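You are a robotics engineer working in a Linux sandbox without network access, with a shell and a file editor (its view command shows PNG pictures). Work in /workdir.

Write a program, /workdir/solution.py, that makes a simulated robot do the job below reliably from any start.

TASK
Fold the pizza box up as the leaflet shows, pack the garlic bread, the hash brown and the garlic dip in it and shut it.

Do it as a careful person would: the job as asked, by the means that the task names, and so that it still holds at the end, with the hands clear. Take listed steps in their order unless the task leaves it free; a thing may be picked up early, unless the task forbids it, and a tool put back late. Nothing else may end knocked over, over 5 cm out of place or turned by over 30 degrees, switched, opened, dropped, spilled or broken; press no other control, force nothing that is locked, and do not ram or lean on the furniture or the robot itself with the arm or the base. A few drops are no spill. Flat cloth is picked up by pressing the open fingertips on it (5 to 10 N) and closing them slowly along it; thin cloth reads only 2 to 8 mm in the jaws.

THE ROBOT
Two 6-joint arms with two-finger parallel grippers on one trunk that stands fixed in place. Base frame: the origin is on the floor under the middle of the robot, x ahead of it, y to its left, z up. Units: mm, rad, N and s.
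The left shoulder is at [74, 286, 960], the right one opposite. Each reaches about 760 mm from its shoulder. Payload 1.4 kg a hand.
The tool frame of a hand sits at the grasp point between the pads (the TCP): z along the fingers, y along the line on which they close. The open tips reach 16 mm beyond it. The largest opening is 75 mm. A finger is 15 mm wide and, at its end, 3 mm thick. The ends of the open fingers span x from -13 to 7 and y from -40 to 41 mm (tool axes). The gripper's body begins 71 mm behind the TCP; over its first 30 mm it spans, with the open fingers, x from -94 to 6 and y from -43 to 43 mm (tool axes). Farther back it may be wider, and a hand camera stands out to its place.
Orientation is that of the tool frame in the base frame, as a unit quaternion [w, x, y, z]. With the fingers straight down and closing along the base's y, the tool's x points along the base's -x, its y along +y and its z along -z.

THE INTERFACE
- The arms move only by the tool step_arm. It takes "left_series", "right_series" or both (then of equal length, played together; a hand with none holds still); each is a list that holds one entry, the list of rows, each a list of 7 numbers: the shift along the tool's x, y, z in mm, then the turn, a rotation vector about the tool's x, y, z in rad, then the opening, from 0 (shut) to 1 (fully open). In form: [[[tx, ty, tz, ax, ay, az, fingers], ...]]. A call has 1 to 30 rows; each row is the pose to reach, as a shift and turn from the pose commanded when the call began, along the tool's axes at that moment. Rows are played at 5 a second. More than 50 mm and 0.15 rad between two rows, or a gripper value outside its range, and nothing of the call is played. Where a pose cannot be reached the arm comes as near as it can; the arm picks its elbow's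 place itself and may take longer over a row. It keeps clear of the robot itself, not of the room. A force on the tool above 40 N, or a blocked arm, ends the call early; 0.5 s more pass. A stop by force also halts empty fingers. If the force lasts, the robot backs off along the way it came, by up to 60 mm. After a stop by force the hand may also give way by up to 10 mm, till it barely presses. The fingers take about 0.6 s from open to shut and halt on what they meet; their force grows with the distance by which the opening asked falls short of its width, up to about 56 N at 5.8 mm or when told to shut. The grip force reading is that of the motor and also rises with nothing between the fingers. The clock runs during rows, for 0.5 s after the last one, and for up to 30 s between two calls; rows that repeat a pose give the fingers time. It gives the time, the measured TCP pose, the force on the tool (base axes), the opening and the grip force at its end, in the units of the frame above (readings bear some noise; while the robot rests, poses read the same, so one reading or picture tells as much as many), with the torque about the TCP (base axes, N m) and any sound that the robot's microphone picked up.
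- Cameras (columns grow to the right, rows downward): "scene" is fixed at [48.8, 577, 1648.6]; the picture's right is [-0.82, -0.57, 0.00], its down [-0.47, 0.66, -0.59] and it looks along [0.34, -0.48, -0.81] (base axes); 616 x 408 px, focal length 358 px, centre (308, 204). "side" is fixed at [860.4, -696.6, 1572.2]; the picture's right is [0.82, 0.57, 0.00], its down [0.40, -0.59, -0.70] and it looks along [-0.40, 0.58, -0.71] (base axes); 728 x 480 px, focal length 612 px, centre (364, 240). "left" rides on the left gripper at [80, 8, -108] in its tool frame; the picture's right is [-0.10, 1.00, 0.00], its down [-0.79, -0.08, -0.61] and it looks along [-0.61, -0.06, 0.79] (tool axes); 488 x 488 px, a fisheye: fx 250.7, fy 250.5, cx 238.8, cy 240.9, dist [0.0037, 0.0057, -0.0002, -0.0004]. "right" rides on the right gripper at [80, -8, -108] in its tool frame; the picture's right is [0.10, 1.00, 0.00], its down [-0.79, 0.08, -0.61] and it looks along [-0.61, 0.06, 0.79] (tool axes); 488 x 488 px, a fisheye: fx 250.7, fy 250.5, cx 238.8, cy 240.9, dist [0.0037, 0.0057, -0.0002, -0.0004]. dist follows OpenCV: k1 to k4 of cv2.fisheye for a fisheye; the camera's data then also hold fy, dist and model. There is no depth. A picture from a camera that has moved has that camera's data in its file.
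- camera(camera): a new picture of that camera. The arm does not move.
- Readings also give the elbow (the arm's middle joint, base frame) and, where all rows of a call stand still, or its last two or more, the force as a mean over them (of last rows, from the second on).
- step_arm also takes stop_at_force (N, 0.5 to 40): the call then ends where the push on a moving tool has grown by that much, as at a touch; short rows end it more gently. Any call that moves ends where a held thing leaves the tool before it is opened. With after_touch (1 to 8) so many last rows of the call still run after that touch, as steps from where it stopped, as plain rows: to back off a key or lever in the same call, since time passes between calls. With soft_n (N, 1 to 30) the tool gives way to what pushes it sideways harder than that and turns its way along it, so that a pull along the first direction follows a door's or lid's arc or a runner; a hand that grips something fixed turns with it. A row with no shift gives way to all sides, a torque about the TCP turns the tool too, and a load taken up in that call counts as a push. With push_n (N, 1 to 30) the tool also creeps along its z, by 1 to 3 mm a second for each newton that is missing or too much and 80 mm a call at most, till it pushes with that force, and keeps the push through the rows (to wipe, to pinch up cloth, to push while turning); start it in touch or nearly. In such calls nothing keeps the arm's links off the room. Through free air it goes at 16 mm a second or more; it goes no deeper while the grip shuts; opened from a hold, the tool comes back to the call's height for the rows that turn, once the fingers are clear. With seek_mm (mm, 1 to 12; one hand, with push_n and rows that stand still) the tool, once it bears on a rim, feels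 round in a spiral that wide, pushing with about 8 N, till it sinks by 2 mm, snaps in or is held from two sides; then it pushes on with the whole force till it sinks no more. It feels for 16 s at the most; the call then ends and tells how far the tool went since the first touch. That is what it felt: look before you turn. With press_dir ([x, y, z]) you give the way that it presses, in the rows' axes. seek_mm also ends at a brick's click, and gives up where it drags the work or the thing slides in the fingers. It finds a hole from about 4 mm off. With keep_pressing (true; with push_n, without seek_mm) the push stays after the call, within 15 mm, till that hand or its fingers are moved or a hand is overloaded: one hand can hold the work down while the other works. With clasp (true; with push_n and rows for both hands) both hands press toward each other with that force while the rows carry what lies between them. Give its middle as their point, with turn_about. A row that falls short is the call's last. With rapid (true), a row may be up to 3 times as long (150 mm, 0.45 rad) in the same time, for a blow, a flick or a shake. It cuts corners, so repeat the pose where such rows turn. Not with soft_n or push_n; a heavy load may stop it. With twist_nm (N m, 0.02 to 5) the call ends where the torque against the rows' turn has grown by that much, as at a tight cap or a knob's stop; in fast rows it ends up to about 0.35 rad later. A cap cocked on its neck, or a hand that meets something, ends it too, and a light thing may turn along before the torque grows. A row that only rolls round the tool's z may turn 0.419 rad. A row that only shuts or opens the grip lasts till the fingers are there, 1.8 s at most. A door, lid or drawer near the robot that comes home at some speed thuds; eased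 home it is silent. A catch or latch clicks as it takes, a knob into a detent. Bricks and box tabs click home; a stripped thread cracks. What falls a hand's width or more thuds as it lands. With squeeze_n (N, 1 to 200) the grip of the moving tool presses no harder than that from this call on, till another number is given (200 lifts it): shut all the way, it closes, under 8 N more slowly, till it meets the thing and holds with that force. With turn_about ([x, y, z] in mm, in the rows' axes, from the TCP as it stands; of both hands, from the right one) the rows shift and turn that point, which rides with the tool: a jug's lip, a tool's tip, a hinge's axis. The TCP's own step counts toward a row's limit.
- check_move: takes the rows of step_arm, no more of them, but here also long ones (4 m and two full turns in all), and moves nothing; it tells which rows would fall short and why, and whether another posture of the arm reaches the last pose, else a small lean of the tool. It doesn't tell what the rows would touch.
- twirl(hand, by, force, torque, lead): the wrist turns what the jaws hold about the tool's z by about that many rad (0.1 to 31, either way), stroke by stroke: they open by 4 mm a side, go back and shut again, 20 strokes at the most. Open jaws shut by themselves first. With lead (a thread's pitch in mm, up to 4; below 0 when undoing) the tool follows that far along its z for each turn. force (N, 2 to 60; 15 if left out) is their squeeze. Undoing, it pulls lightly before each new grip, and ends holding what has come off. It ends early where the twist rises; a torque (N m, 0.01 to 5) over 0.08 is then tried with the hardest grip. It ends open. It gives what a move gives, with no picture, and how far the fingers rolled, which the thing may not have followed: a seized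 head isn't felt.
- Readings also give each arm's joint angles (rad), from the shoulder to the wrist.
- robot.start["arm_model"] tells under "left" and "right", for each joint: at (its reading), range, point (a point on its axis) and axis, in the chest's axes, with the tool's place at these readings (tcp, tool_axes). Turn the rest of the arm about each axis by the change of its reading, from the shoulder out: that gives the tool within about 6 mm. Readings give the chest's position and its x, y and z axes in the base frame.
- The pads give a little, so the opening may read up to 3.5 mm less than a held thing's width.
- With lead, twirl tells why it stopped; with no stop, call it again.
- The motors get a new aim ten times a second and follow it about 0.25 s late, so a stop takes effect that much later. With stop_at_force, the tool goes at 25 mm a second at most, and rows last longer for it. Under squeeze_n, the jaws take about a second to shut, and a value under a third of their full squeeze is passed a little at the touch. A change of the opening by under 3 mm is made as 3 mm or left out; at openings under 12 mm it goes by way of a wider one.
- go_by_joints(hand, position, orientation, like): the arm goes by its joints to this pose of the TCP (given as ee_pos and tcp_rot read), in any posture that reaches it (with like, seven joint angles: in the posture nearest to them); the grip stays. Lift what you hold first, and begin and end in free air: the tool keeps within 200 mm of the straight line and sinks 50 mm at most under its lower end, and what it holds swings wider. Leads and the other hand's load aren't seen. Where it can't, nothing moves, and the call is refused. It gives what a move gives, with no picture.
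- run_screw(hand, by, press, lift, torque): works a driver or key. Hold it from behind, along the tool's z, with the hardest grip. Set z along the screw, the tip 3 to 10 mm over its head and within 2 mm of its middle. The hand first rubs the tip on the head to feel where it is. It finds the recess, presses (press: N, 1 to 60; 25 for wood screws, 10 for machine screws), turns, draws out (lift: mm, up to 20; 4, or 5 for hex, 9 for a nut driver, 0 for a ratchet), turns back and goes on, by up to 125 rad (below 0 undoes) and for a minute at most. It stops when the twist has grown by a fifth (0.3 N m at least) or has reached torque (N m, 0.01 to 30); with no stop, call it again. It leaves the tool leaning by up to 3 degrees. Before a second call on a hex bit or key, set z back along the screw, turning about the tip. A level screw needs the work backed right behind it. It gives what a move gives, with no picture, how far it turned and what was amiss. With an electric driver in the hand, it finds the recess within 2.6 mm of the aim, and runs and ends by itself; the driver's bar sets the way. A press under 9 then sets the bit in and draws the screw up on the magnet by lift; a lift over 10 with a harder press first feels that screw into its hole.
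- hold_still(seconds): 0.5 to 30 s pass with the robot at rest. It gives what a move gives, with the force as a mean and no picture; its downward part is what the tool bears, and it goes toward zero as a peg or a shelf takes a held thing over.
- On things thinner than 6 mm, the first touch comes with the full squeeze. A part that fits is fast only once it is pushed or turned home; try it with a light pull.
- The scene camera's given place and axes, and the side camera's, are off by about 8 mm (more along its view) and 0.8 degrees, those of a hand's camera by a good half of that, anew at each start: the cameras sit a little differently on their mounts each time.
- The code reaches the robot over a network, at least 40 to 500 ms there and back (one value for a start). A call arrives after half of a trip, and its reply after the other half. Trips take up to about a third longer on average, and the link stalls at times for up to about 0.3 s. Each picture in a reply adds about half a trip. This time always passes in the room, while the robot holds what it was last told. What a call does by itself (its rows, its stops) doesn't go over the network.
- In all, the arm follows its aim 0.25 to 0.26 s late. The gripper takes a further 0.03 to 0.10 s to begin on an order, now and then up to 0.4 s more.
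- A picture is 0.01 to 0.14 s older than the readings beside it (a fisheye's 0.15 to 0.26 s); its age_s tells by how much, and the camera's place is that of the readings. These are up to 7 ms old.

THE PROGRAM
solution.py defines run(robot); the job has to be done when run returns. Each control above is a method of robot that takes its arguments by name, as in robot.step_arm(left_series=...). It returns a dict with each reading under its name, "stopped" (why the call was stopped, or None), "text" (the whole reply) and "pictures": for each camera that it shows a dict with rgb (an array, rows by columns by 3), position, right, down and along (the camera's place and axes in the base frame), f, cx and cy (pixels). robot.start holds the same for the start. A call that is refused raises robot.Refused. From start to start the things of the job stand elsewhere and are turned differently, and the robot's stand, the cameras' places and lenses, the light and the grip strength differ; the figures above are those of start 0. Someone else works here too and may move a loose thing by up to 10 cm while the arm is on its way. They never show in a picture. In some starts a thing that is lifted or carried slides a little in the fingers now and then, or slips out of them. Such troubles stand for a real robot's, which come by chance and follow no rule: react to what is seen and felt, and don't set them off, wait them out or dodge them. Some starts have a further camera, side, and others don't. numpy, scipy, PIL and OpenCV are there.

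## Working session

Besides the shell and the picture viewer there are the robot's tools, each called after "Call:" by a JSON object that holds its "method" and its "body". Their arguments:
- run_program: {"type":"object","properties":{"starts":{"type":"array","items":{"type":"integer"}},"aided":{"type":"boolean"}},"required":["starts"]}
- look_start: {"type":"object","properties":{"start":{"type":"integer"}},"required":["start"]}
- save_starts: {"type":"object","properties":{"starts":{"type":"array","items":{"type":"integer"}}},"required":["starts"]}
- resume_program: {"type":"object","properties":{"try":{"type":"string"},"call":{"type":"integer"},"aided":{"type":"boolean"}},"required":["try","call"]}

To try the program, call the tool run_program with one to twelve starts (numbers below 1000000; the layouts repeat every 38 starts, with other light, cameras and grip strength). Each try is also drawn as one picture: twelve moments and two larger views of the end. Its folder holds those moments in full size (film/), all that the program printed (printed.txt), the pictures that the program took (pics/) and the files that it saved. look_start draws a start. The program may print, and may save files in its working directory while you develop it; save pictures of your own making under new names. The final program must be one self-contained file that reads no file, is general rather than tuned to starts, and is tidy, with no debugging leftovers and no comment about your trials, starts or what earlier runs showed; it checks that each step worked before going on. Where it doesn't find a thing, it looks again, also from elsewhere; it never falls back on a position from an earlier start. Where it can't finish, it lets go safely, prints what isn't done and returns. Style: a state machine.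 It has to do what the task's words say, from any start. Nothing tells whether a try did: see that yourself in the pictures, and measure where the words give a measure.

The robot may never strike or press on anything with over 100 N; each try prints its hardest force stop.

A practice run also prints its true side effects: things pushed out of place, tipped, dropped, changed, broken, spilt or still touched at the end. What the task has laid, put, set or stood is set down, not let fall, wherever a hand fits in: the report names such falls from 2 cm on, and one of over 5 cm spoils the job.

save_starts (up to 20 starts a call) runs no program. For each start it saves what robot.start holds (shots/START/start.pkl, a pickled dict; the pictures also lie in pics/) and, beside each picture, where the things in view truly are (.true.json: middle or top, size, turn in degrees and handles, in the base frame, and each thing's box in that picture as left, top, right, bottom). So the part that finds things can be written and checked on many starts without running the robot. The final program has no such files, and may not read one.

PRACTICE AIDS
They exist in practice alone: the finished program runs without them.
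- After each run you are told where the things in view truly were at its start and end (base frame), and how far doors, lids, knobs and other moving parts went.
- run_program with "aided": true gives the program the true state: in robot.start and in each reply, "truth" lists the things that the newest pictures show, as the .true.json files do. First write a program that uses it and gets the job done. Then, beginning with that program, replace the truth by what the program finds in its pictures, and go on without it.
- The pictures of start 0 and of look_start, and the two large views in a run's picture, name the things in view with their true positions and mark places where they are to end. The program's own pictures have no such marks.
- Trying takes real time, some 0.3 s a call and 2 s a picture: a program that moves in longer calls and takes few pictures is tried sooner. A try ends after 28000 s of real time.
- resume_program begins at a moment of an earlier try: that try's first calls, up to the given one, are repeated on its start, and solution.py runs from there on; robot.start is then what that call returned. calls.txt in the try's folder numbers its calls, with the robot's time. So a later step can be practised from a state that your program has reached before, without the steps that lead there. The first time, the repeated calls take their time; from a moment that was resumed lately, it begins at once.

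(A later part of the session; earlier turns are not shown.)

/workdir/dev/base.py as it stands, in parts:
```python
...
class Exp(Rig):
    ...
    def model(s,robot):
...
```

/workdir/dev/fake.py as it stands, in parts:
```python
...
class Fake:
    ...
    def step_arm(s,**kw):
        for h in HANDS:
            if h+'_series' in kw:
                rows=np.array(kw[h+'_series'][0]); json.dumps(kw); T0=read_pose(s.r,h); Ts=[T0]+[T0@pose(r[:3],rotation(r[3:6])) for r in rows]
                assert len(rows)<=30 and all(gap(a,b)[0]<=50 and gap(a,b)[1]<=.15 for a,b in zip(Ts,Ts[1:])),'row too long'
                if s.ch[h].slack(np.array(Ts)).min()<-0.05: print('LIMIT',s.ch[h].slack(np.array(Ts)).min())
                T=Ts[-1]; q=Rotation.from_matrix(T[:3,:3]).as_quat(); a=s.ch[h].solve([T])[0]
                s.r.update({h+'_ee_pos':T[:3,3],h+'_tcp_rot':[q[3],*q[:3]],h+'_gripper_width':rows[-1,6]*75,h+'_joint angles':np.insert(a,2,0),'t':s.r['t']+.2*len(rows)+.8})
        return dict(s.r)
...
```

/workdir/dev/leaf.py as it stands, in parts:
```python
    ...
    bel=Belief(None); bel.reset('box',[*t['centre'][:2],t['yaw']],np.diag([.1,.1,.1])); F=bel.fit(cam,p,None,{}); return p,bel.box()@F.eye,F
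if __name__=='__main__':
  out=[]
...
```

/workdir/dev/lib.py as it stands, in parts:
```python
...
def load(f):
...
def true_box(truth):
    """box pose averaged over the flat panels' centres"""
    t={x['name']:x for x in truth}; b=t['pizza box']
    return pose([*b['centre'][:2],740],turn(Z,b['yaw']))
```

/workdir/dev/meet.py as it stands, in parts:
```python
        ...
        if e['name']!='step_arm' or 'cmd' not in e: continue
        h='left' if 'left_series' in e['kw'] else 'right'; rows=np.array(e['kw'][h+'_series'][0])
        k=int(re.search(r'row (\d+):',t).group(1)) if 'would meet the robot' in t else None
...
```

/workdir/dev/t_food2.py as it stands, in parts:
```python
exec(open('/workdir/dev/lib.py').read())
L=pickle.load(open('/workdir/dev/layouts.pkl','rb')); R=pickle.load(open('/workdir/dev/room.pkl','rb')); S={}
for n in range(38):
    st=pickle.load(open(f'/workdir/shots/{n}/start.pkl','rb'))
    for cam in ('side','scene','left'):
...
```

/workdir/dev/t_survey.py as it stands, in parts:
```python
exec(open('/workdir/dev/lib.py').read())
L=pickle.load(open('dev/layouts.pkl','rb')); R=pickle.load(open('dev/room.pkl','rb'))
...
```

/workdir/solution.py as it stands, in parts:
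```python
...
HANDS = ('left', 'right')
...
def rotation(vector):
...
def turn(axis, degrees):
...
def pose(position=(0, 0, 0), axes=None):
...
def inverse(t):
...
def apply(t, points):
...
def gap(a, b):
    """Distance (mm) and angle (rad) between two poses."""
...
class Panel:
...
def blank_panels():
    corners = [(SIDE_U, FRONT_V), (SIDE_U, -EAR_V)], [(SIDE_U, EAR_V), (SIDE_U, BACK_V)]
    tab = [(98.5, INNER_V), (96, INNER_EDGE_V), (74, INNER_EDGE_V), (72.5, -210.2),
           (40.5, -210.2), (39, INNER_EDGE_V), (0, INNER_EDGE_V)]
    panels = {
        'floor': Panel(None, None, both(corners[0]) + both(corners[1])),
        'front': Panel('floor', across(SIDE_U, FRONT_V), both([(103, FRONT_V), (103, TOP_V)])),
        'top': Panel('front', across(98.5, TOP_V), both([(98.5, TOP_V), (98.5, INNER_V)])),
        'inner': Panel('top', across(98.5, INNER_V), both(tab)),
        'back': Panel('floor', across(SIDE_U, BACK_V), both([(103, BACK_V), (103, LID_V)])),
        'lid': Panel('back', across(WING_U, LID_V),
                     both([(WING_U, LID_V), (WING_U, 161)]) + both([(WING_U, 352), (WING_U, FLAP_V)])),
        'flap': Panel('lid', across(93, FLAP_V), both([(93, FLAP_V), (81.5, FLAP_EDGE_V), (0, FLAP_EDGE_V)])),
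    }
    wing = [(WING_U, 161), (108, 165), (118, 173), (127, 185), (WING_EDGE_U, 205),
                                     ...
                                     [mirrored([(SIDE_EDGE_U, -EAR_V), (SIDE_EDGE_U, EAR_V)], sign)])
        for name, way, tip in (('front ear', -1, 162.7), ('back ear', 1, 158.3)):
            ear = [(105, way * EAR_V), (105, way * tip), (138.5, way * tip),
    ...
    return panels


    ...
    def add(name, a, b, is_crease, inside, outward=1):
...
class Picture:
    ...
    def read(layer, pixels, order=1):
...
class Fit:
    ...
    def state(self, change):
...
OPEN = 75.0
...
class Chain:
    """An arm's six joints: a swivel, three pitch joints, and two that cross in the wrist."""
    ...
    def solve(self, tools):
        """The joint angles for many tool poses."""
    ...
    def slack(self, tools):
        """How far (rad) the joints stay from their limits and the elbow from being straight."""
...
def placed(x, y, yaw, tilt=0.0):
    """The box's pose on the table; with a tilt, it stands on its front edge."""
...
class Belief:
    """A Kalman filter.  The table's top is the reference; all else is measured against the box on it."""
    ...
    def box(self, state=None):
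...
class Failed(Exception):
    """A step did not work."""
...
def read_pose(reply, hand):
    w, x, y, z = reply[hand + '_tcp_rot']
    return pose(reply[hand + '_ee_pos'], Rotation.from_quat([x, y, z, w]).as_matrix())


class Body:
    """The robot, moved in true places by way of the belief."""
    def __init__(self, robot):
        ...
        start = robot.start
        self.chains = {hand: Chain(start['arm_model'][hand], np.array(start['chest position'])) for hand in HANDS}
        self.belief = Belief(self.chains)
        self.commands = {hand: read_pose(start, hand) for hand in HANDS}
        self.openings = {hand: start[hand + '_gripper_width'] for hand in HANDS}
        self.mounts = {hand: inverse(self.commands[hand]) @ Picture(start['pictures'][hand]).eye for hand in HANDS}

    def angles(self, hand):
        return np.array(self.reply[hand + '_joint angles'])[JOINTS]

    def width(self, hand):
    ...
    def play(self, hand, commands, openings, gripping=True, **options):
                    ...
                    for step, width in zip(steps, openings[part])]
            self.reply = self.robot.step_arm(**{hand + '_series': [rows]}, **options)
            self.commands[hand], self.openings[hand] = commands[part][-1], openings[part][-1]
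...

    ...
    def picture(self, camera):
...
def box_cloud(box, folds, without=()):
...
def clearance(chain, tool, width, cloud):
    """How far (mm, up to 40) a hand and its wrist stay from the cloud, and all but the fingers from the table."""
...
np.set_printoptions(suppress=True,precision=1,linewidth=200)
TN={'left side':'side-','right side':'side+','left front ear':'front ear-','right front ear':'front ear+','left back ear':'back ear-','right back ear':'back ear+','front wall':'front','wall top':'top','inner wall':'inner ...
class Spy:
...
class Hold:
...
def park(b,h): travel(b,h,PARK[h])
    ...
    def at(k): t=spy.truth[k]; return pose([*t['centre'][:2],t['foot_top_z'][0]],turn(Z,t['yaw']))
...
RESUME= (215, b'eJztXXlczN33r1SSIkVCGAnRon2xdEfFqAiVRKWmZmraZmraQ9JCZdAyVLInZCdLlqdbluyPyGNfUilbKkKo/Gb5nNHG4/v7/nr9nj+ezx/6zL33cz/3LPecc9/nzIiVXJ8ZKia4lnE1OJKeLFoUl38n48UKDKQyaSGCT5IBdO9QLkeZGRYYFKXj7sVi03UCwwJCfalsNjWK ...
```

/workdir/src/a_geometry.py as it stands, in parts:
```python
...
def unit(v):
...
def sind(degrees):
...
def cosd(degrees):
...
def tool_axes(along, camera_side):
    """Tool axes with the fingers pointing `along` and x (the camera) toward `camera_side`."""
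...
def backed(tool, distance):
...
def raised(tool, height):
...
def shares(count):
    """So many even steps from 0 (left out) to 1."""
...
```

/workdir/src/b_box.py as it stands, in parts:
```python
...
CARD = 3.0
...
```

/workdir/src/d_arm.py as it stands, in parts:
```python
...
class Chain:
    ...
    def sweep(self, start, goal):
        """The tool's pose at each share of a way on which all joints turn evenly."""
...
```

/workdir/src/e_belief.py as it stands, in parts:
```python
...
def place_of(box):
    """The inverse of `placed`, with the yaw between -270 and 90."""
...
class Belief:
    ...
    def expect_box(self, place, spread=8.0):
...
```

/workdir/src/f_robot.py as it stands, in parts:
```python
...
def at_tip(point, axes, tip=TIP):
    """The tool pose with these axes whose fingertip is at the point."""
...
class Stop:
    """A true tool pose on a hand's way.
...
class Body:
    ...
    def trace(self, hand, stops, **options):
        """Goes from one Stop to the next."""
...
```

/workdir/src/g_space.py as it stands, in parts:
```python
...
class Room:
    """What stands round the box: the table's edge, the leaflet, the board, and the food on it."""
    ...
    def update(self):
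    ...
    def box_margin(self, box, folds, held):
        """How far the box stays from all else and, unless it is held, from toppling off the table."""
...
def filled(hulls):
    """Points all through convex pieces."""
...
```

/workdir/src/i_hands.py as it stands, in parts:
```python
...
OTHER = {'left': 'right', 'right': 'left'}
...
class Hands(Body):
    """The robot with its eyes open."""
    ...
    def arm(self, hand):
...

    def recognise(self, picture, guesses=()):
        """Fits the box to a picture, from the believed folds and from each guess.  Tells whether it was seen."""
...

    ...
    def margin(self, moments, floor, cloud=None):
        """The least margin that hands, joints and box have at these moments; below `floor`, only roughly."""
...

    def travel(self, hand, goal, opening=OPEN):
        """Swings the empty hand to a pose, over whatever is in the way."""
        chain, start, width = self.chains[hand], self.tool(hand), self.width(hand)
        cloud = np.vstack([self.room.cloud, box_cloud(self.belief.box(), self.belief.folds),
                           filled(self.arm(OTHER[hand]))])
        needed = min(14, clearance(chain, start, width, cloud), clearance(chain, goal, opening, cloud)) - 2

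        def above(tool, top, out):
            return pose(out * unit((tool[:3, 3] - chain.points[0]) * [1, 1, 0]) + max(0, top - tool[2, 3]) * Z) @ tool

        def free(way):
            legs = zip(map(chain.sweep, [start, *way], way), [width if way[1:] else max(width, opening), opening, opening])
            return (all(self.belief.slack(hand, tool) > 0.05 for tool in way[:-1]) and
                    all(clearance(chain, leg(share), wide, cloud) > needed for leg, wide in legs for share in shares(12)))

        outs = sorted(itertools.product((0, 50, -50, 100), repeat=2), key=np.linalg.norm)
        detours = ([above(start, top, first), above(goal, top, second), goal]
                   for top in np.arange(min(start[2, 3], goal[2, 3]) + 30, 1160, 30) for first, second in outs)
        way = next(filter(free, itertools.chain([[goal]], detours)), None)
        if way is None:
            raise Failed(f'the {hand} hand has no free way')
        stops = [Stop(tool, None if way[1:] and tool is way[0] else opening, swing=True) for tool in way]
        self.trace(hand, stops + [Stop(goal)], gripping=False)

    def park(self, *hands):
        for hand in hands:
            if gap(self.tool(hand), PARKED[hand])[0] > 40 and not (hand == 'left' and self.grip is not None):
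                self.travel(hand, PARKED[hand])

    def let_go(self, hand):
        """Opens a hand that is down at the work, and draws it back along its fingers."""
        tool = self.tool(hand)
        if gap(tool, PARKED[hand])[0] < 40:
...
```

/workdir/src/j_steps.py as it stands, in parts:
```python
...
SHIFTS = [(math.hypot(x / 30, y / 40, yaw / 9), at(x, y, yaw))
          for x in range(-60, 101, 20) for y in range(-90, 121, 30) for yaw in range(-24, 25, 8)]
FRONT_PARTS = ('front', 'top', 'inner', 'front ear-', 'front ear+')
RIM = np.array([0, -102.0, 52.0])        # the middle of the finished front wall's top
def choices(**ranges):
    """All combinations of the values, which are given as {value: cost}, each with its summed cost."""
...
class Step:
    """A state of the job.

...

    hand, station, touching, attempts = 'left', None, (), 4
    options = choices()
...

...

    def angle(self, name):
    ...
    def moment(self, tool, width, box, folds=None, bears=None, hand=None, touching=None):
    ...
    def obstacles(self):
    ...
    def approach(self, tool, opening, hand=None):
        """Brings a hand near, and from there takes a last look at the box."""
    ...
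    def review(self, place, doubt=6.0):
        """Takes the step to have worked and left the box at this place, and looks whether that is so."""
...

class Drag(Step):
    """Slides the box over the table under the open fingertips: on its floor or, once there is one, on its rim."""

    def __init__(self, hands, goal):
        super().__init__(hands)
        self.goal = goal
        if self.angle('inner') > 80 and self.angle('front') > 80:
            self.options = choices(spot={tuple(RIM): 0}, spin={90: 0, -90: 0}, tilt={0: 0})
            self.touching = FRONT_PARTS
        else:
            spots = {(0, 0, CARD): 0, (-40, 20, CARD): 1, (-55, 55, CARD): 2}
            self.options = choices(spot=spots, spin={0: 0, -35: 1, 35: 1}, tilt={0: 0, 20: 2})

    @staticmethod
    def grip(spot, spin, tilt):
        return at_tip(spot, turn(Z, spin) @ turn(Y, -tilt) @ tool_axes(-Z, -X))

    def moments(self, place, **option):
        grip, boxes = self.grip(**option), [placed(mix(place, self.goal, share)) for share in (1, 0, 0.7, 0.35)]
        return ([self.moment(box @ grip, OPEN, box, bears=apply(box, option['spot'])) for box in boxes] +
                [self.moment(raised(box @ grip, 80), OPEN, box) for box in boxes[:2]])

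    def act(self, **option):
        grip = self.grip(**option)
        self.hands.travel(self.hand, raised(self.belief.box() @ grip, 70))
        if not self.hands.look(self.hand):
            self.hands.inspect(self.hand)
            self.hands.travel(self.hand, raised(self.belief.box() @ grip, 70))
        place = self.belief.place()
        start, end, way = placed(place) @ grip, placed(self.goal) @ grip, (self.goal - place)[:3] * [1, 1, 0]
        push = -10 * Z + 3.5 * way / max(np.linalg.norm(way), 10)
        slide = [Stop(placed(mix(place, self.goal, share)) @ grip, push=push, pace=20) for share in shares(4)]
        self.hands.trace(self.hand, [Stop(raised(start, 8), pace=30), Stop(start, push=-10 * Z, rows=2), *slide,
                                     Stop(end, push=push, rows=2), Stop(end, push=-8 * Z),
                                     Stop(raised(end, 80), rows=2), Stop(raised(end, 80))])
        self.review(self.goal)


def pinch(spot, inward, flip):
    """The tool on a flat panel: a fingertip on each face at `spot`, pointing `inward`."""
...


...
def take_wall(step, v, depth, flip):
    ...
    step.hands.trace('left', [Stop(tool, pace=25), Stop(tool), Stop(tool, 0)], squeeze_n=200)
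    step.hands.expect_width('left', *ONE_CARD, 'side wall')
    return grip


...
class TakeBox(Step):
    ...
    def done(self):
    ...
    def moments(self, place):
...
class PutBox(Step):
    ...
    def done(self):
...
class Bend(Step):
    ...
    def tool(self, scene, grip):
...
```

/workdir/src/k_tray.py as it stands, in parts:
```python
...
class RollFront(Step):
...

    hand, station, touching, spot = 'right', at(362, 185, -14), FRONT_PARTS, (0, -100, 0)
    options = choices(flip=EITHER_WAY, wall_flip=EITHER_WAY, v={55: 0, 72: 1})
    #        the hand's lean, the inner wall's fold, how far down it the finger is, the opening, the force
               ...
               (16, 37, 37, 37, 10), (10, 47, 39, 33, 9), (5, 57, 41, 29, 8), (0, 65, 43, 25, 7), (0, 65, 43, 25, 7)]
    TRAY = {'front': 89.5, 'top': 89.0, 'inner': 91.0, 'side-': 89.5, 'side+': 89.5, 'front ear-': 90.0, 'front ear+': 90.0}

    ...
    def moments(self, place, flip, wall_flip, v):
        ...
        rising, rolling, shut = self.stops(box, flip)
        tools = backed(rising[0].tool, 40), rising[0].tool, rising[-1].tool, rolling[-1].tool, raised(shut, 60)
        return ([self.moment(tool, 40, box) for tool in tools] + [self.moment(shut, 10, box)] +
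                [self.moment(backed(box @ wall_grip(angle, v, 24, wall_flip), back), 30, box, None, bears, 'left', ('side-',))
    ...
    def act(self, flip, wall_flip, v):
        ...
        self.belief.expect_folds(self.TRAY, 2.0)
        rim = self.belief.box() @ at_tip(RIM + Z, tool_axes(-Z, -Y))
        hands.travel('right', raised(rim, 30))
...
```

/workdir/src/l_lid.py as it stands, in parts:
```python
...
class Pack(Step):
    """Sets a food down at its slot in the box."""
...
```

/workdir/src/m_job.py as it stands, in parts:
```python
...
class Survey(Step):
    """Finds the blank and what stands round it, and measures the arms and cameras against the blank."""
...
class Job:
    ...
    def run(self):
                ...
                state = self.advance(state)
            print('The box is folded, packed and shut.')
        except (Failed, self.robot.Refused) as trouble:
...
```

```bash
cd /workdir; mkdir -p old/dev_v1; mv dev/e[0-9]*.py dev/x_*.py dev/fake*.py dev/t[0-9].py old/dev_v1/; cp dev/rig.py old/dev_v1/rig.py
cat > dev/rig.py <<'E'


# ---------------- dev rig: only logs; the job does not use the truth ----------------
import pickle,os,time,zlib,base64,traceback
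np.set_printoptions(suppress=True,precision=1,linewidth=200)
TN={'left side':'side-','right side':'side+','left front ear':'front ear-','right front ear':'front ear+','left back ear':'back ear-','right back ear':'back ear+','front wall':'front','wall top':'top','inner wall':'inner','back wall':'back','lid':'lid','lid flap':'flap','left lid wing':'wing-','right lid wing':'wing+'}
SHORT=lambda k:k.replace('front ear','fe').replace('back ear','be').replace('side','s').replace('wing','w')
class Spy:
    def __init__(s,robot):
        s.r=robot; s.start=robot.start; s.Refused=robot.Refused; s.log=[]; s.truth={}; s.note(robot.start); s.n=0; s.job=None; s.snaps={}; s.lines=[]; s.looks=[]; s.t=robot.start.get('t',0); s.state=''
    def say(s,*a): s.lines.append(' '.join(map(str,a))); open('log.txt','a').write(s.lines[-1]+'\n')
    def snap(s,state):
        h=s.job.hands; d={k:v for k,v in vars(h).items() if k not in('robot','belief','chains','reply','room')}
        s.snaps[s.n]=pickle.dumps(dict(hands=d,belief={k:v for k,v in vars(h.belief).items() if k!='chains'},room={k:getattr(h.room,k) for k in('edge','leaflet','board','foods')},reply={k:v for k,v in h.reply.items() if k not in('pictures','truth')},truth=s.truth,model=s.model,state=state,attempts=dict(s.job.attempts)))
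    def note(s,r):
        s.fresh=set()
        for t in r.get('truth') or []: s.truth[t['name']]=t; s.fresh.add(t['name'])
    def __getattr__(s,name):
        def call(**kw):
            r=getattr(s.r,name)(**kw); s.note(r); s.n+=1; s.t=r.get('t',s.t)
            e=dict(n=s.n,name=name,kw=kw,reply={k:v for k,v in r.items() if k not in('pictures','truth')},true=dict(s.truth),state=s.state)
            for l in r['text'].split('\n'):
                if any(w in l for w in('click','thud','crack','heard','leant')): s.say('   SOUND @%d'%s.n,l[:100])
            if name=='step_arm':
                h='left' if 'left_series' in kw else 'right'; F=np.array(r[h+'_force'])
                if VERBOSE or np.linalg.norm(F)>30: s.say('     @%d %s %d rows w%.1f F'%(s.n,h,len(kw[h+'_series'][0]),r[h+'_gripper_width']),F,s.show())
            s.log.append(e); return r
        return call
    def folds(s): return {v:s.truth['pizza box '+k]['now'] for k,v in TN.items() if 'pizza box '+k in s.truth}
    def place(s): t=s.truth.get('pizza box'); return np.array([*t['centre'][:2],(t['yaw']+270)%360-270,t['tilt']]) if t else np.zeros(4)
    def show(s,names=None): return ' '.join(f'{SHORT(k)}={v:.0f}' for k,v in s.folds().items() if (k in names if names is not None else abs(v)>=2))+' box %.0f %.0f %.0f %.0f'%tuple(s.place())
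    def save(s): pickle.dump(dict(log=s.log,snaps=s.snaps,model=s.model,looks=s.looks),open('log.pkl','wb'))
VERBOSE=False; STOP_AT=None
def instrument(spy):
    def wrap(cls,name):
        def deco(f): old=getattr(cls,name); setattr(cls,name,lambda self,*a,**k:f(old,self,*a,**k))
        return deco
    @wrap(Hands,'recognise')
    def _(old,h,picture,guesses=()):
        b=h.belief; fits=[]; fit0=Belief.fit; prior=dict(state=b.state.copy(),cov=b.covariance.astype(np.float32),folds=dict(b.folds),doubts=dict(b.doubts))
        Belief.fit=lambda *a:(fits.append(fit0(*a)),fits[-1])[1]
        try: ok=old(h,picture,guesses)
        finally: Belief.fit=fit0
        f=max(fits,key=lambda f:f.score); T=spy.folds(); e=b.place()[:3]-spy.place()[:3]
        spy.looks.append(dict(n=spy.n,camera=picture.camera,angles=picture.angles,usable=np.packbits(picture.usable),guesses=list(guesses),ok=ok,share=f.share,count=f.count,true=T,place=spy.place(),held=h.grip is not None,after=dict(b.folds),err=e,**prior))
        off=' '.join('%s %.0f/%.0f'%(SHORT(k),b.folds[k],T[k]) for k in T if abs(b.folds[k]-T[k])>5)
        spy.say('   look @%d %s %s %.2f %d%s'%(spy.n,picture.camera,'ok' if ok else 'NO',f.share,f.count,' wide' if len(fits)>1+len(guesses) else ''),*((e,off) if T else ())); return ok
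    @wrap(Step,'choose')
    def _(old,step,moving=None):
        spy.depth=getattr(spy,'depth',0)+1; t=time.time()
        try: c=old(step,moving)
        finally: spy.depth-=1
        if not spy.depth:
            m=c and step.hands.margin(step.moments(step.belief.place() if c[1] is None else c[1],**c[0]),-99,step.obstacles())
            spy.say('   plan',type(step).__name__,*((*c[0].values(),'' if c[1] is None else 'at %s'%c[1][:4],'m%.0f'%m) if c else ('NONE',)),'%.0fs'%(time.time()-t) if time.time()-t>3 else '')
        return c
    @wrap(Body,'expect_width')
    def _(old,b,hand,low,high,what): spy.say('   width %s %.1f'%(what,b.width(hand)),b.load(hand)[:3],spy.show()); return old(b,hand,low,high,what)
    for cls in (Step,Survey):
        @wrap(cls,'recover')
        def _(old,step): spy.say('   FAIL',sys.exc_info()[1],'|',spy.show()); return old(step)
    @wrap(Job,'advance')
    def _(old,job,state):
        if job.steps[state].done():
            if state=='survey':
                r=job.hands.room; spy.say('   room',r.edge,None if r.leaflet is None else place_of(r.leaflet)[:3],place_of(r.board)[:3],*[(r.foods[k][:2,3]-spy.truth[k]['centre'][:2]) for k in r.foods if k in spy.truth])
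            return old(job,state)
        spy.snap(state); spy.state=state
        if state==STOP_AT: raise Failed('dev stop')
        spy.say(f'== {state} #{job.attempts[state]+1:.0f} @{spy.n} t={spy.t:.0f}'); after=old(job,state); spy.say('   ->',spy.show()); spy.save(); return after
import sys
def run(robot):
    spy=Spy(robot); instrument(spy)
    if 'RESUME' in globals():
        d=pickle.loads(zlib.decompress(base64.b64decode(RESUME[1]))); spy.n=RESUME[0]; spy.truth={**d['truth'],**spy.truth}; spy.model=d['model']
        def init(h,robot):
            vars(h).update(d['hands']); h.robot=robot; h.reply=d['reply']; h.chains={k:Chain(spy.model[k],np.array([0,0,960.])) for k in HANDS}
            h.belief=Belief(h.chains); vars(h.belief).update(d['belief']); h.room=Room(); vars(h.room).update(d['room']); h.room.update()
        Hands.__init__=init; job=Job(spy); job.attempts.update({k:v for k,v in d['attempts'].items() if k!=d['state']}); job.steps['survey'].finished=True
        first=job.advance; job.states=job.states[job.states.index(d['state']):]
    else: spy.model=robot.start['arm_model']; job=Job(spy)
    spy.job=job
    try:
        job.run(); job.hands.picture('scene'); spy.say('END t=%.0f'%spy.t,spy.show(),*[apply(inverse(placed(at(*spy.place()[:3]))),spy.truth[k]['centre']) for k in FOODS if k in spy.truth])
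    except Exception: spy.say('CRASH',traceback.format_exc()); raise
    finally: spy.save()
E
cat > dev/mk <<'E'
#!/bin/bash
# dev/mk final | dev/mk [-s "stop state"] [-v] [run call]
cd /workdir
if [ "$1" = final ]; then cat src/*.py > solution.py; exit; fi
cat src/*.py dev/rig.py > solution.py
while true; do case "$1" in
 -s) echo "STOP_AT='$2'" >> solution.py; shift 2;;
 -v) echo "VERBOSE=True" >> solution.py; shift;;
 -x) cat "$2" >> solution.py; shift 2;;
 *) break;; esac; done
if [ -n "$1" ]; then python3 - "$1" "$2" >> solution.py <<'P'
import sys,pickle,base64,zlib,glob
D=pickle.load(open(glob.glob(f'/workdir/runs/{sys.argv[1]}*/log.pkl')[0],'rb')); n=int(sys.argv[2])
print('RESUME=',(n,base64.b64encode(zlib.compress(D['snaps'][n]))))
P
fi
E
cat > dev/dry.py <<'E'
"""dry run: a robot that just follows its rows.  dry.py [-v] layouts"""
import os; os.environ['OMP_NUM_THREADS']=os.environ['OPENBLAS_NUM_THREADS']='1'
exec(open('/workdir/dev/lib.py').read())
LAY=pickle.load(open('/workdir/dev/layouts.pkl','rb')); RM=pickle.load(open('/workdir/dev/room.pkl','rb'))
EDGE={i:e for e,l in {310:(3,4,6,11,14,18,26,27,28,36),260:(0,5,9,10,12,13,19,21,25,31,33,37),210:(2,7,15,16,17,20,30,32,34,35),160:(1,8,22,23,24,29)}.items() for i in l}
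class Fake:
    class Refused(Exception): pass
    def __init__(s,n):
        s.start=pickle.load(open(f'/workdir/shots/{n}/start.pkl','rb')); s.r=dict(s.start); s.ch={h:Chain(s.start['arm_model'][h],np.array(s.start['chest position'])) for h in HANDS}; s.worst=9
    def step_arm(s,**kw):
        for h in HANDS:
            if h+'_series' in kw:
                rows=np.array(kw[h+'_series'][0]); json.dumps(kw); T0=read_pose(s.r,h); Ts=[T0]+[T0@pose(r[:3],rotation(r[3:6])) for r in rows]
                assert len(rows)<=30 and all(gap(a,b)[0]<=50 and gap(a,b)[1]<=.15 for a,b in zip(Ts,Ts[1:])),'row too long'
                k=s.ch[h].slack(s.ch[h].solve(np.array(Ts)))
                if k<-0.01: OUT.append('LIMIT %s %s %.2f'%(STATE[0],h,k))
                T=Ts[-1]; q=Rotation.from_matrix(T[:3,:3]).as_quat(); a=s.ch[h].solve([T])[0]
                s.r.update({h+'_ee_pos':T[:3,3],h+'_tcp_rot':[q[3],*q[:3]],h+'_gripper_width':max(2.2,rows[-1,6]*75),h+'_joint angles':np.insert(a,2,0),'t':s.r['t']+.2*len(rows)+.8,'text':'click'})
        return dict(s.r)
    def hold_still(s,seconds): s.r['t']+=seconds; return dict(s.r)
def survey(step):
    r=step.room; L=LAY[N]; t=L['pizza box']; step.belief.expect_box(at(*t['centre'][:2],t['yaw'])); r.edge=EDGE[N]; r.leaflet=placed(at(*RM[N]['leaf']))
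    r.foods={k:pose([*L[k]['centre'][:2],750],turn(Z,L[k]['yaw'])) for k in FOODS}; spots=np.array([w[:2,3] for w in r.foods.values()]); row=np.linalg.svd(spots-spots.mean(0))[2][0]
    r.board=placed(at(*spots.mean(0),math.degrees(math.atan2(row[1],row[0])))); r.update(); step.finished=True; step.hands.park(*HANDS)
Survey.run=survey; Hands.look=lambda *a:True; Hands.picture=lambda *a:None; Hands.recognise=lambda *a:True; Body.expect_width=lambda *a:None
def spy_(step,near,reach): step.room.foods[step.name]=near; step.room.update()
Pack.spy=spy_; choose0=Step.choose; DEPTH=[0]; STATE=['']
def why(step,place,option):
    M=step.moments(place,**option); h=step.hands
    return [(m.hand[0],round(100*h.belief.slack(m.hand,m.tool)),round(clearance(h.chains[m.hand],m.tool,m.width,np.vstack([step.obstacles(),box_cloud(m.box,m.folds,m.touching)]))),round(h.room.box_margin(m.box,m.folds,m.held)),*([round(m.bears[0]-h.room.edge-6)] if m.bears is not None else [])) for m in M]
def choose(step,moving=None):
    DEPTH[0]+=1; t=time.time()
    try: c=choose0(step,moving)
    finally: DEPTH[0]-=1
    if not DEPTH[0]:
        if c is None:
            p=step.station if step.station is not None else step.belief.place(); o=max(step.options,key=lambda o:step.hands.margin(step.moments(p,**o[1]),-99,step.obstacles()))[1]
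            OUT.append(f'NONE {STATE[0]} {type(step).__name__} {p[:4]} {o} {why(step,p,o)}'); raise KeyboardInterrupt
        m=step.hands.margin(step.moments(step.belief.place() if c[1] is None else c[1],**c[0]),-99,step.obstacles()); cost=[a for a,o in step.options if o is c[0]][0]
        if V: OUT.append(' '.join(map(str,('\n ',STATE[0],'|',type(step).__name__,*c[0].values(),'' if c[1] is None else 'GO %s'%c[1][:4],'m%.0f'%m,'%.1fs'%(time.time()-t)))))
        elif c[1] is None and (m<5 or cost>=5): OUT.append('%s:m%.0f/c%.0f'%(STATE[0].replace(' the','')+('(%s)'%type(step).__name__ if isinstance(step,(Drag,Carry)) else ''),m,cost))
        MOVES[0]+=c[1] is not None
    return c
Step.choose=choose; adv0=Job.advance
def advance(job,state): STATE[0]=state; return adv0(job,state)
Job.advance=advance
if __name__=='__main__':
    V='-v' in sys.argv
    for N in [int(a) for a in sys.argv[1:] if a!='-v']:
        OUT=[]; MOVES=[0]; fake=Fake(N); t0=time.time(); job=Job(fake); job.withdraw=lambda:None
        import io; buf=io.StringIO()
        with contextlib.redirect_stdout(buf), contextlib.suppress(KeyboardInterrupt): job.run()
        print(N,'e%d'%EDGE[N],'t%.0f moves %d cpu %.0f'%(fake.r['t'],MOVES[0],time.time()-t0),*OUT,buf.getvalue().replace('The box is folded, packed and shut.','OK').strip(),flush=True)
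E
python3 dev/dry.py -v 35
```

```text
35 e210 t386 moves 5 cpu 6 
  lift the near ear | LiftEar 1 GO [420. 330.   0.   0.] m10 0.1s 
  lift the near ear | Drag (0, 0, 3.0) 0 0  m10 0.0s 
  lift the near ear | LiftEar 1  m10 0.0s 
  start the near side | StartSide -1 64 (-60, 0) GO [380. 360.   0.   0.] m10 0.2s 
  start the near side | Drag (0, 0, 3.0) 0 0  m10 0.0s 
  start the near side | StartSide -1 64 (-60, 0)  m10 0.1s 
  lift the far ear | LiftEar 1  m10 0.0s 
  start the far side | StartSide 1 64 (10, 0)  m10 0.0s 
  fold the far side | FoldSide 1 40 153 (80, 30)  m9 0.1s 
  fold the near side | FoldSide 1 40 136 (-55, 0)  m10 0.1s 
  fold the far front ear | FoldEar 1 150  m10 0.0s 
  fold the near front ear | FoldEar 1 150  m10 0.0s 
  fold the far back ear | FoldEar -1 140  m10 0.0s 
  fold the near back ear | FoldEar -1 140  m10 0.0s 
  raise the front wall | RaiseFront -1 1 -45 GO [405. 275.  -8.   0.] m9 1.1s 
  raise the front wall | Drag (0, 0, 3.0) 0 0  m10 0.0s 
  raise the front wall | RaiseFront -1 1 -45  m9 0.1s 
  crease the rim | CreaseRim -1 -45 (-25, -65, -6)  m7 0.1s 
  roll the front wall over | RollFront 1 1 55  m10 0.1s LIMIT roll the front wall over right -0.06 LIMIT roll the front wall over right -0.06 
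  raise the back wall | RaiseBack 88 50 25 (30, -215, 15)  m10 0.1s LIMIT raise the back wall right -0.06 
  take the box up | TakeBox  m10 0.0s 
  fold the first wing | FoldWing 157 10 GO [ 400.  215. -213.   20.] m10 0.2s 
  fold the first wing | Carry 350 0  m10 0.1s 
  fold the first wing | FoldWing 157 10  m10 0.0s 
  fold the second wing | FoldWing 157 10 GO [ 415.  215. -197.   20.] m10 0.1s 
  fold the second wing | Carry 330 0  m10 0.0s 
  fold the second wing | FoldWing 157 10  m10 0.0s 
  fold the second wing | FoldWing 157 10  m10 0.0s 
  fold the second wing | FoldWing 157 10  m10 0.0s 
  fold the second wing | FoldWing 157 10  m10 0.0s fold the second wing: the right hand has no free way
fold the second wing: the right hand has no free way
fold the second wing: the right hand has no free way
fold the second wing: the right hand has no free way
Giving up: cannot fold the second wing.  Not done: fold the second wing, put the box down, fold the flap, set the box ready, pack the garlic bread, pack the hash brown, pack the garlic dip, shut the lid.
```

```bash
cd /workdir; grep -h -E "^grab side|front -?1 " runs/04*/printed.txt | cut -c1-120 | tail -5; cat > /tmp/dbg.py <<'E'
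import sys; sys.argv=['x','35']
src=open('/workdir/dev/dry.py').read().split("if __name__")
exec(src[0])
t0_=Hands.travel
def tr(h,hand,goal,opening=OPEN):
    try: t0_(h,hand,goal,opening)
    except Failed:
        ch=h.chains[hand]; start=h.tool(hand); print(start,goal)
        for nm,c in (('room',h.room.cloud),('box',box_cloud(h.belief.box(),h.belief.folds)),('arm',filled(h.arm(OTHER[hand])))):
            print(nm,[round(clearance(ch,ch.sweep(start,goal)(k),opening,c)) for k in np.linspace(0,1,13)],[(round(clearance(ch,raised(goal,k),opening,c)),round(100*h.belief.slack(hand,raised(goal,k)))) for k in (0,30,60,90,120,150)])
        raise KeyboardInterrupt
Hands.travel=tr
exec("if True"+src[1].split("'__main__'")[1])
E
python3 /tmp/dbg.py
```

```text
grab side- 1 20FAILED the left arm stopped: left hand out of reach, approached as far as the arm can: row 10 (row 10: th
grab side- 1 23 w2.2 carried side-=79 box 386 246 -7 
grab side- 1 20 w2.2 front -1 7
grab side- -1 1 w2.2 carried side-=79 box 382 160 -5 
grab side- -1 -0 w2.2 carried side-=79 box 378 158 -5 
35 e210 t373 moves 5 cpu 5 LIMIT roll the front wall over right -0.06 LIMIT roll the front wall over right -0.06 LIMIT raise the back wall right -0.06 [[  -1.     0.    -0.   249.5]
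 [   0.     1.     0.  -399.6]
 [   0.     0.    -1.  1000.1]
 [   0.     0.     0.     1. ]] [[   0.9   -0.2    0.3  197.5]
 [  -0.4   -0.8    0.5  -11.1]
 [   0.1   -0.6   -0.8 1069.8]
 [   0.     0.     0.     1. ]]
room [40, 40, 40, 40, 40, 40, 40, 40, 40, 40, 40, 40, 40] [(40, 58), (40, 47), (40, 35), (40, 23), (40, 10), (40, -6)]
box [40, 40, 40, 40, 40, 40, 40, 40, 40, 33, 15, 9, 39] [(39, 58), (40, 47), (40, 35), (40, 23), (40, 10), (40, -6)]
arm [40, 40, 40, 40, 40, 40, 40, 40, 40, 40, 40, 40, 40] [(40, 58), (40, 47), (40, 35), (40, 23), (40, 10), (40, -6)]
```

```bash
cd /workdir; cat > dev/sub.py <<'E'
def sub(f,a,b):
    import glob; f=glob.glob(f'/workdir/src/{f}*.py')[0] if '/' not in f else f
    s=open(f).read(); assert s.count(a)==1,(f,s.count(a),a); open(f,'w').write(s.replace(a,b))
E
python3 - <<'E'
exec(open('dev/sub.py').read())
s=open('src/i_hands.py').read(); a=s.index("    def travel("); b=s.index("    def park(")
s=s[:a]+'''    def travel(self, hand, goal, opening=OPEN):
        """Swings the empty hand to a pose, over or round whatever is in the way."""
        chain, start, width = self.chains[hand], self.tool(hand), self.width(hand)
        cloud = np.vstack([self.room.cloud, box_cloud(self.belief.box(), self.belief.folds),
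                           filled(self.arm(OTHER[hand]))])
        at_ends = min(clearance(chain, start, width, cloud), clearance(chain, goal, opening, cloud))

        def free(a, b, wide, needed):
            leg = chain.sweep(a, b)
            return all(clearance(chain, leg(share), wide, cloud) > needed for share in shares(12)[::-1])

        def exits(tool, top, wide, needed):
            outward = unit((tool[:3, 3] - chain.points[0]) * [1, 1, 0])
            vias = [pose(out * outward + max(0, top - tool[2, 3]) * Z) @ backed(tool, back)
                    for out, back in ((0, 0), (0, 50), (50, 0), (-50, 0), (100, 0), (-50, 50), (-100, 0))]
            return [via for via in vias if self.belief.slack(hand, via) > 0.05 and free(tool, via, wide, needed)]

        def ways():
            for needed in (min(at_ends - 2, 14), min(at_ends - 2, 5)):
                if free(start, goal, max(width, opening), needed):
                    yield []
                for top in np.arange(min(start[2, 3], goal[2, 3]) + 30, 1160, 35):
                    for out, into in itertools.product(exits(start, top, width, needed), exits(goal, top, opening, needed)):
                        if free(out, into, max(width, opening), needed):
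                            yield [Stop(out, swing=True), Stop(into, opening, swing=True)]

        way = next(ways(), None)
        if way is None:
            raise Failed(f'the {hand} hand has no free way')
        self.trace(hand, way + [Stop(goal, opening, swing=True), Stop(goal)], gripping=False, squeeze_n=200)

'''+s[b:]
open('src/i_hands.py','w').write(s)
sub('k_',"options = choices(flip=EITHER_WAY, wall_flip=EITHER_WAY, v={55: 0, 72: 1})","options = choices(flip={-1: 0, 1: 3}, wall_flip={-1: 0, 1: 3}, v={55: 0, 72: 1})")
sub('k_',"rim = self.belief.box() @ at_tip(RIM + Z, tool_axes(-Z, -Y))","rim = self.belief.box() @ self.ON_RIM")
sub('k_',"    TRAY = {","    ON_RIM = at_tip(RIM + Z, tool_axes([0, sind(15), -cosd(15)], -Y))\n    TRAY = {")
sub('k_',"rolling[-1].tool, raised(shut, 60)\n","rolling[-1].tool, box @ self.ON_RIM\n")
E
(python3 dev/dry.py $(seq 0 2 37) > /tmp/d0 2>&1 & python3 dev/dry.py $(seq 1 2 37) > /tmp/d1 2>&1; wait); cat /tmp/d0 /tmp/d1 | sort -n | cut -c1-420
```

```text
0 e260 t509 moves 5 cpu 8 pack garlic bread:m6/c6 OK
1 e160 t5 moves 0 cpu 4 NONE lift the near ear LiftEar [400. 330.   0.   0.] {'flip': 1} [('l', 48, 8, -11, 114), ('l', 44, 8, -11, 114), ('l', 55, 8, -11, 114), ('l', 59, 40, -11, 114)] 
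2 e210 t515 moves 6 cpu 8 OK
3 e310 t534 moves 8 cpu 11 pack garlic bread:m5/c15 OK
4 e310 t534 moves 8 cpu 10 pack garlic bread:m5/c1 OK
5 e260 t511 moves 5 cpu 7 OK
6 e310 t529 moves 8 cpu 9 OK
7 e210 t521 moves 7 cpu 8 OK
8 e160 t516 moves 6 cpu 7 OK
9 e260 t501 moves 5 cpu 8 pack garlic bread:m5/c1 OK
10 e260 t506 moves 5 cpu 7 OK
11 e310 t529 moves 8 cpu 10 pack garlic bread:m5/c1 OK
12 e260 t519 moves 5 cpu 7 OK
13 e260 t514 moves 5 cpu 7 OK
14 e310 t529 moves 9 cpu 14 pack garlic bread:m5/c1 OK
15 e210 t5 moves 0 cpu 6 NONE lift the near ear LiftEar [400. 330.   0.   0.] {'flip': 1} [('l', 48, 8, 11, 64), ('l', 44, 8, 11, 64), ('l', 55, 8, 11, 64), ('l', 60, 40, 11, 64)] 
16 e210 t510 moves 7 cpu 35 start near side(Drag):m2/c0 OK
17 e210 t534 moves 9 cpu 33 raise front wall:m5/c2 roll front wall over:m3/c0 pack garlic bread:m5/c1 OK
18 e310 t531 moves 8 cpu 9 OK
19 e260 t503 moves 5 cpu 7 OK
20 e210 t510 moves 5 cpu 7 pack garlic bread:m5/c1 OK
21 e260 t512 moves 5 cpu 7 OK
22 e160 t4 moves 0 cpu 2 NONE lift the near ear LiftEar [400. 330.   0.   0.] {'flip': 1} [('l', 48, 8, -11, 114), ('l', 44, 8, -11, 114), ('l', 55, 8, -11, 114), ('l', 59, 40, -11, 114)] 
23 e160 t516 moves 6 cpu 8 raise front wall:m4/c0 pack garlic bread:m5/c1 OK
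24 e160 t523 moves 7 cpu 8 OK
25 e260 t504 moves 5 cpu 7 OK
26 e310 t530 moves 8 cpu 9 pack garlic bread:m5/c1 OK
27 e310 t538 moves 8 cpu 9 OK
28 e310 t529 moves 8 cpu 9 OK
29 e160 t5 moves 0 cpu 4 NONE lift the near ear LiftEar [400. 330.   0.   0.] {'flip': 1} [('l', 48, 8, -11, 114), ('l', 44, 8, -11, 114), ('l', 55, 8, -11, 114), ('l', 60, 40, -11, 114)] 
30 e210 t517 moves 6 cpu 7 OK
31 e260 t514 moves 6 cpu 7 pack garlic bread:m5/c1 OK
32 e210 t511 moves 6 cpu 8 start near side(Drag):m4/c0 OK
33 e260 t506 moves 5 cpu 7 OK
34 e210 t501 moves 5 cpu 7 raise front wall:m4/c0 OK
35 e210 t514 moves 6 cpu 9 OK
36 e310 t528 moves 8 cpu 10 pack garlic bread:m5/c5 OK
37 e260 t516 moves 5 cpu 8 OK
```

```bash
cd /workdir; cat > /tmp/dbg.py <<'E'
import sys
src=open('/workdir/dev/dry.py').read().split("if __name__")
exec(src[0])
for N in (1,15,22,29,16,32,17):
    OUT=[];V=0;MOVES=[0]; job=Job(Fake(N)); job.advance('survey'); h=job.hands; print(N,h.belief.place()[:3],RM[N]['leaf'],h.room.box_margin(h.belief.box(),{},False))
    for g in (at(380,330),at(340,360),at(360,330,-8)):
        d=Drag(h,g); print('  ',g[:3],why(d,h.belief.place(),d.options[0][1]))
E
python3 /tmp/dbg.py
```

```text
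1 [341.  84. -18.] [570.   22.    6.7] -6.008025678672405
   [380. 330.   0.] [('l', 94, 40, -9, 214), ('l', 87, 40, -6, 175), ('l', 89, 40, 0, 202), ('l', 94, 40, -3, 189), ('l', 68, 40, -9), ('l', 61, 40, -6)]
   [340. 360.   0.] [('l', 76, 40, 141, 174), ('l', 87, 40, -6, 175), ('l', 74, 40, 148, 174), ('l', 85, 40, 11, 175), ('l', 74, 40, 141), ('l', 61, 40, -6)]
   [360. 330.  -8.] [('l', 83, 40, 19, 194), ('l', 87, 40, -6, 175), ('l', 82, 40, 13, 188), ('l', 91, 40, -2, 182), ('l', 71, 40, 19), ('l', 61, 40, -6)]
15 [411. 174. -16.] [600.   60.    3.3] -10.191497381506059
   [380. 330.   0.] [('l', 94, 40, 131, 164), ('l', 81, 40, -10, 195), ('l', 92, 40, 21, 173), ('l', 88, 40, -2, 184), ('l', 68, 40, 131), ('l', 56, 40, -10)]
   [340. 360.   0.] [('l', 76, 40, 91, 124), ('l', 81, 40, -10, 195), ('l', 84, 40, 119, 145), ('l', 92, 40, 14, 170), ('l', 73, 40, 91), ('l', 56, 40, -10)]
   [360. 330.  -8.] [('l', 83, 40, 122, 144), ('l', 81, 40, -10, 195), ('l', 91, 40, 140, 159), ('l', 90, 40, 1, 177), ('l', 71, 40, 122), ('l', 56, 40, -10)]
22 [367. 164.   0.] [558.  160.    9.3] -8.539044995896662
   [380. 330.   0.] [('l', 94, 40, -11, 214), ('l', 92, 40, -9, 201), ('l', 92, 40, -12, 210), ('l', 93, 40, -12, 206), ('l', 68, 40, -11), ('l', 65, 40, -9)]
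   [340. 360.   0.] [('l', 76, 40, 7, 174), ('l', 92, 40, -9, 201), ('l', 77, 40, -1, 182), ('l', 85, 40, -6, 192), ('l', 73, 40, 7), ('l', 65, 40, -9)]
   [360. 330.  -8.] [('l', 83, 40, -11, 194), ('l', 92, 40, -9, 201), ('l', 84, 40, -10, 196), ('l', 90, 40, -12, 199), ('l', 71, 40, -11), ('l', 65, 40, -9)]
29 [346.  89.  28.] [608.   34.   12.7] 110.88797848978601
   [380. 330.   0.] [('l', 94, 40, 3, 214), ('l', 92, 40, 111, 180), ('l', 89, 40, 11, 204), ('l', 90, 40, 135, 192), ('l', 68, 40, 3), ('l', 66, 40, 111)]
   [340. 360.   0.] [('l', 76, 40, 141, 174), ('l', 92, 40, 111, 180), ('l', 74, 40, 132, 176), ('l', 82, 40, 121, 178), ('l', 73, 40, 141), ('l', 66, 40, 111)]
   [360. 330.  -8.] [('l', 83, 40, 172, 194), ('l', 92, 40, 111, 180), ('l', 82, 40, 153, 190), ('l', 87, 40, 131, 185), ('l', 71, 40, 172), ('l', 66, 40, 111)]
16 [412. 130.  -1.] [636.  60.  20.] -10.618167591759825
   [380. 330.   0.] [('l', 94, 40, 5, 164), ('l', 76, 40, -11, 196), ('l', 92, 40, -4, 174), ('l', 86, 40, -10, 185), ('l', 68, 40, 5), ('l', 53, 40, -11)]
   [340. 360.   0.] [('l', 76, 40, 91, 124), ('l', 76, 40, -11, 196), ('l', 84, 40, 23, 146), ('l', 90, 40, -3, 171), ('l', 74, 40, 91), ('l', 53, 40, -11)]
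   [360. 330.  -8.] [('l', 83, 40, 122, 144), ('l', 76, 40, -11, 196), ('l', 92, 40, 8, 160), ('l', 88, 40, -11, 178), ('l', 71, 40, 122), ('l', 53, 40, -11)]
32 [401. 233.  22.] [600.  262.    0.7] -9.436277870663645
   [380. 330.   0.] [('l', 94, 40, 131, 164), ('l', 90, 40, -9, 185), ('l', 93, 40, 26, 170), ('l', 92, 40, 4, 178), ('l', 68, 40, 131), ('l', 64, 40, -9)]
   [340. 360.   0.] [('l', 76, 40, 91, 124), ('l', 90, 40, -9, 185), ('l', 83, 40, 100, 142), ('l', 92, 40, 18, 164), ('l', 73, 40, 91), ('l', 64, 40, -9)]
   [360. 330.  -8.] [('l', 83, 40, 122, 144), ('l', 90, 40, -9, 185), ('l', 89, 40, 122, 156), ('l', 93, 40, 16, 171), ('l', 71, 40, 122), ('l', 64, 40, -9)]
17 [364. 249.  -5.] [614.  246.    9.3] 25.559148986401873
   [380. 330.   0.] [('l', 94, 40, 24, 164), ('l', 87, 40, 26, 148), ('l', 91, 40, 128, 159), ('l', 88, 40, 125, 154), ('l', 68, 40, 24), ('l', 70, 40, 26)]
   [340. 360.   0.] [('l', 76, 40, 91, 124), ('l', 87, 40, 26, 148), ('l', 77, 40, 100, 131), ('l', 81, 40, 111, 140), ('l', 73, 40, 91), ('l', 70, 40, 26)]
   [360. 330.  -8.] [('l', 83, 40, 122, 144), ('l', 87, 40, 26, 148), ('l', 84, 40, 122, 145), ('l', 85, 40, 122, 147), ('l', 71, 40, 122), ('l', 70, 40, 26)]
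```

```bash
cd /workdir; python3 - <<'E'
exec(open('dev/sub.py').read())
s=open('src/j_steps.py').read(); a=s.index("class Drag("); b=s.index("def pinch(")
s=s[:a]+'''class Drag(Step):
    """Slides the box over the table under the open fingertips: on its floor or, once there is one, on its rim."""

    def __init__(self, hands, goal):
        super().__init__(hands)
        self.goal, bulge = goal, {0: 0, -30: 1, -60: 2}
        if self.angle('inner') > 80 and self.angle('front') > 80:
            self.options = choices(spot={tuple(RIM): 0}, spin={90: 0, -90: 0}, tilt={0: 0}, bulge=bulge)
            self.touching = FRONT_PARTS
        else:
            spots = {(0, 0, CARD): 0, (-40, 20, CARD): 1, (-55, 55, CARD): 2}
            self.options = choices(spot=spots, spin={0: 0, -35: 1, 35: 1}, tilt={0: 0, 20: 2}, bulge=bulge)

    def course(self, place, spot, spin, tilt, bulge):
        """The grip, and the box's poses on a way that bulges toward the robot."""
        return (at_tip(spot, turn(Z, spin) @ turn(Y, -tilt) @ tool_axes(-Z, -X)),
                [placed(mix(place, self.goal, k) + at(bulge * min(1, 5 * k, 4 - 4 * k))) for k in np.linspace(0, 1, 6)])

    def moments(self, place, **option):
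        grip, boxes = self.course(place, **option)
        return ([self.moment(box @ grip, OPEN, box, bears=apply(box, option['spot'])) for box in boxes] +
                [self.moment(raised(box @ grip, 80), OPEN, box) for box in boxes[::5]])

    def act(self, **option):
        grip, boxes = self.course(self.belief.place(), **option)
        self.approach(raised(boxes[0] @ grip, 70), OPEN)
        grip, boxes = self.course(self.belief.place(), **option)
        start, end = boxes[0] @ grip, boxes[-1] @ grip
        ways = [(b @ grip - a @ grip)[:3, 3] for a, b in zip(boxes, boxes[1:])]
        slide = [Stop(box @ grip, push=-10 * Z + 3.5 * way / max(np.linalg.norm(way), 2), pace=20)
                 for box, way in zip(boxes[1:], ways)]
        self.hands.trace(self.hand, [Stop(raised(start, 8), pace=30), Stop(start, push=-10 * Z, rows=2), *slide,
                                     *slide[-1:] * 2, Stop(end, push=-8 * Z), Stop(raised(end, 80), rows=2),
                                     Stop(raised(end, 80))])
        self.review(self.goal)


'''+s[b:]
open('src/j_steps.py','w').write(s)
sub('j_',"range(-60, 101, 20)","range(-80, 101, 20)")
E
(python3 dev/dry.py 1 15 16 17 > /tmp/d0 2>&1 & python3 dev/dry.py 22 29 32 > /tmp/d1 2>&1; wait); cat /tmp/d0 /tmp/d1 | sort -n | cut -c1-420;  python3 dev/dry.py -v 3 | grep -v Drag; dev/mk
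```

```text
1 e160 t541 moves 9 cpu 18 pack garlic bread:m5/c1 OK
15 e210 t513 moves 6 cpu 9 OK
16 e210 t507 moves 6 cpu 14 OK
17 e210 t534 moves 9 cpu 41 raise front wall:m5/c2 roll front wall over:m3/c0 pack garlic bread:m5/c1 OK
22 e160 t4 moves 0 cpu 2 NONE lift the near ear LiftEar [400. 330.   0.   0.] {'flip': 1} [('l', 48, 8, -11, 114), ('l', 44, 8, -11, 114), ('l', 55, 8, -11, 114), ('l', 59, 40, -11, 114)] 
29 e160 t513 moves 7 cpu 10 OK
32 e210 t512 moves 6 cpu 8 OK
3 e310 t535 moves 8 cpu 11 
  lift the near ear | LiftEar -1  m10 0.0s 
  start the near side | StartSide -1 64 (-60, 0) GO [420. 360. -24.   0.] m10 1.5s 
  start the near side | StartSide -1 64 (-60, 0)  m10 0.0s 
  lift the far ear | LiftEar 1 GO [385. 330.   0.   0.] m10 0.0s 
  lift the far ear | LiftEar 1  m10 0.0s 
  start the far side | StartSide 1 64 (10, 0)  m10 0.0s 
  fold the far side | FoldSide 1 40 153 (80, 30)  m7 0.2s 
  fold the near side | FoldSide 1 32 136 (-85, 0)  m10 0.1s 
  fold the far front ear | FoldEar 1 150  m10 0.0s 
  fold the near front ear | FoldEar 1 150 GO [430. 255.  -4.   0.] m10 0.2s 
  fold the near front ear | FoldEar 1 150  m10 0.0s 
  fold the far back ear | FoldEar -1 140  m10 0.0s 
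  fold the near back ear | FoldEar -1 140  m10 0.0s 
  raise the front wall | RaiseFront -1 1 -45 GO [405. 275.  -8.   0.] m9 1.0s 
  raise the front wall | RaiseFront -1 1 -45  m9 0.1s 
  crease the rim | CreaseRim 1 -45 (-25, -100, -6)  m10 0.1s 
  roll the front wall over | RollFront -1 -1 55 GO [422. 155. -14.   0.] m10 0.9s 
  roll the front wall over | RollFront -1 -1 55  m10 0.0s 
  raise the back wall | RaiseBack 88 50 25 (30, -215, 15)  m10 0.1s 
  take the box up | TakeBox  m10 0.0s 
  fold the first wing | FoldWing 157 10 GO [ 400.  215. -213.   20.] m10 0.1s 
  fold the first wing | Carry 430 0  m10 0.1s 
  fold the first wing | FoldWing 157 10  m10 0.0s 
  fold the second wing | FoldWing 157 10 GO [ 415.  215. -197.   20.] m10 0.1s 
  fold the second wing | Carry 330 0  m10 0.0s 
  fold the second wing | FoldWing 157 10  m10 0.0s 
  put the box down | PutBox GO [365. 145. -15.   0.] m10 0.0s 
  put the box down | Carry 430 0  m10 0.1s 
  put the box down | PutBox  m10 0.0s 
  fold the flap | FoldFlap 50 0 -1 20 8  m10 0.1s 
  set the box ready | Align -1 24  m10 0.0s 
  pack the garlic bread | Pack 153 38 -9 0 90  m5 0.5s 
  pack the hash brown | Pack 180 30 0 0 90  m6 0.0s 
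  pack the garlic dip | Pack 100 22 0 0 90  m7 0.6s 
  shut the lid | Shut -1 24  m10 0.0s OK
```

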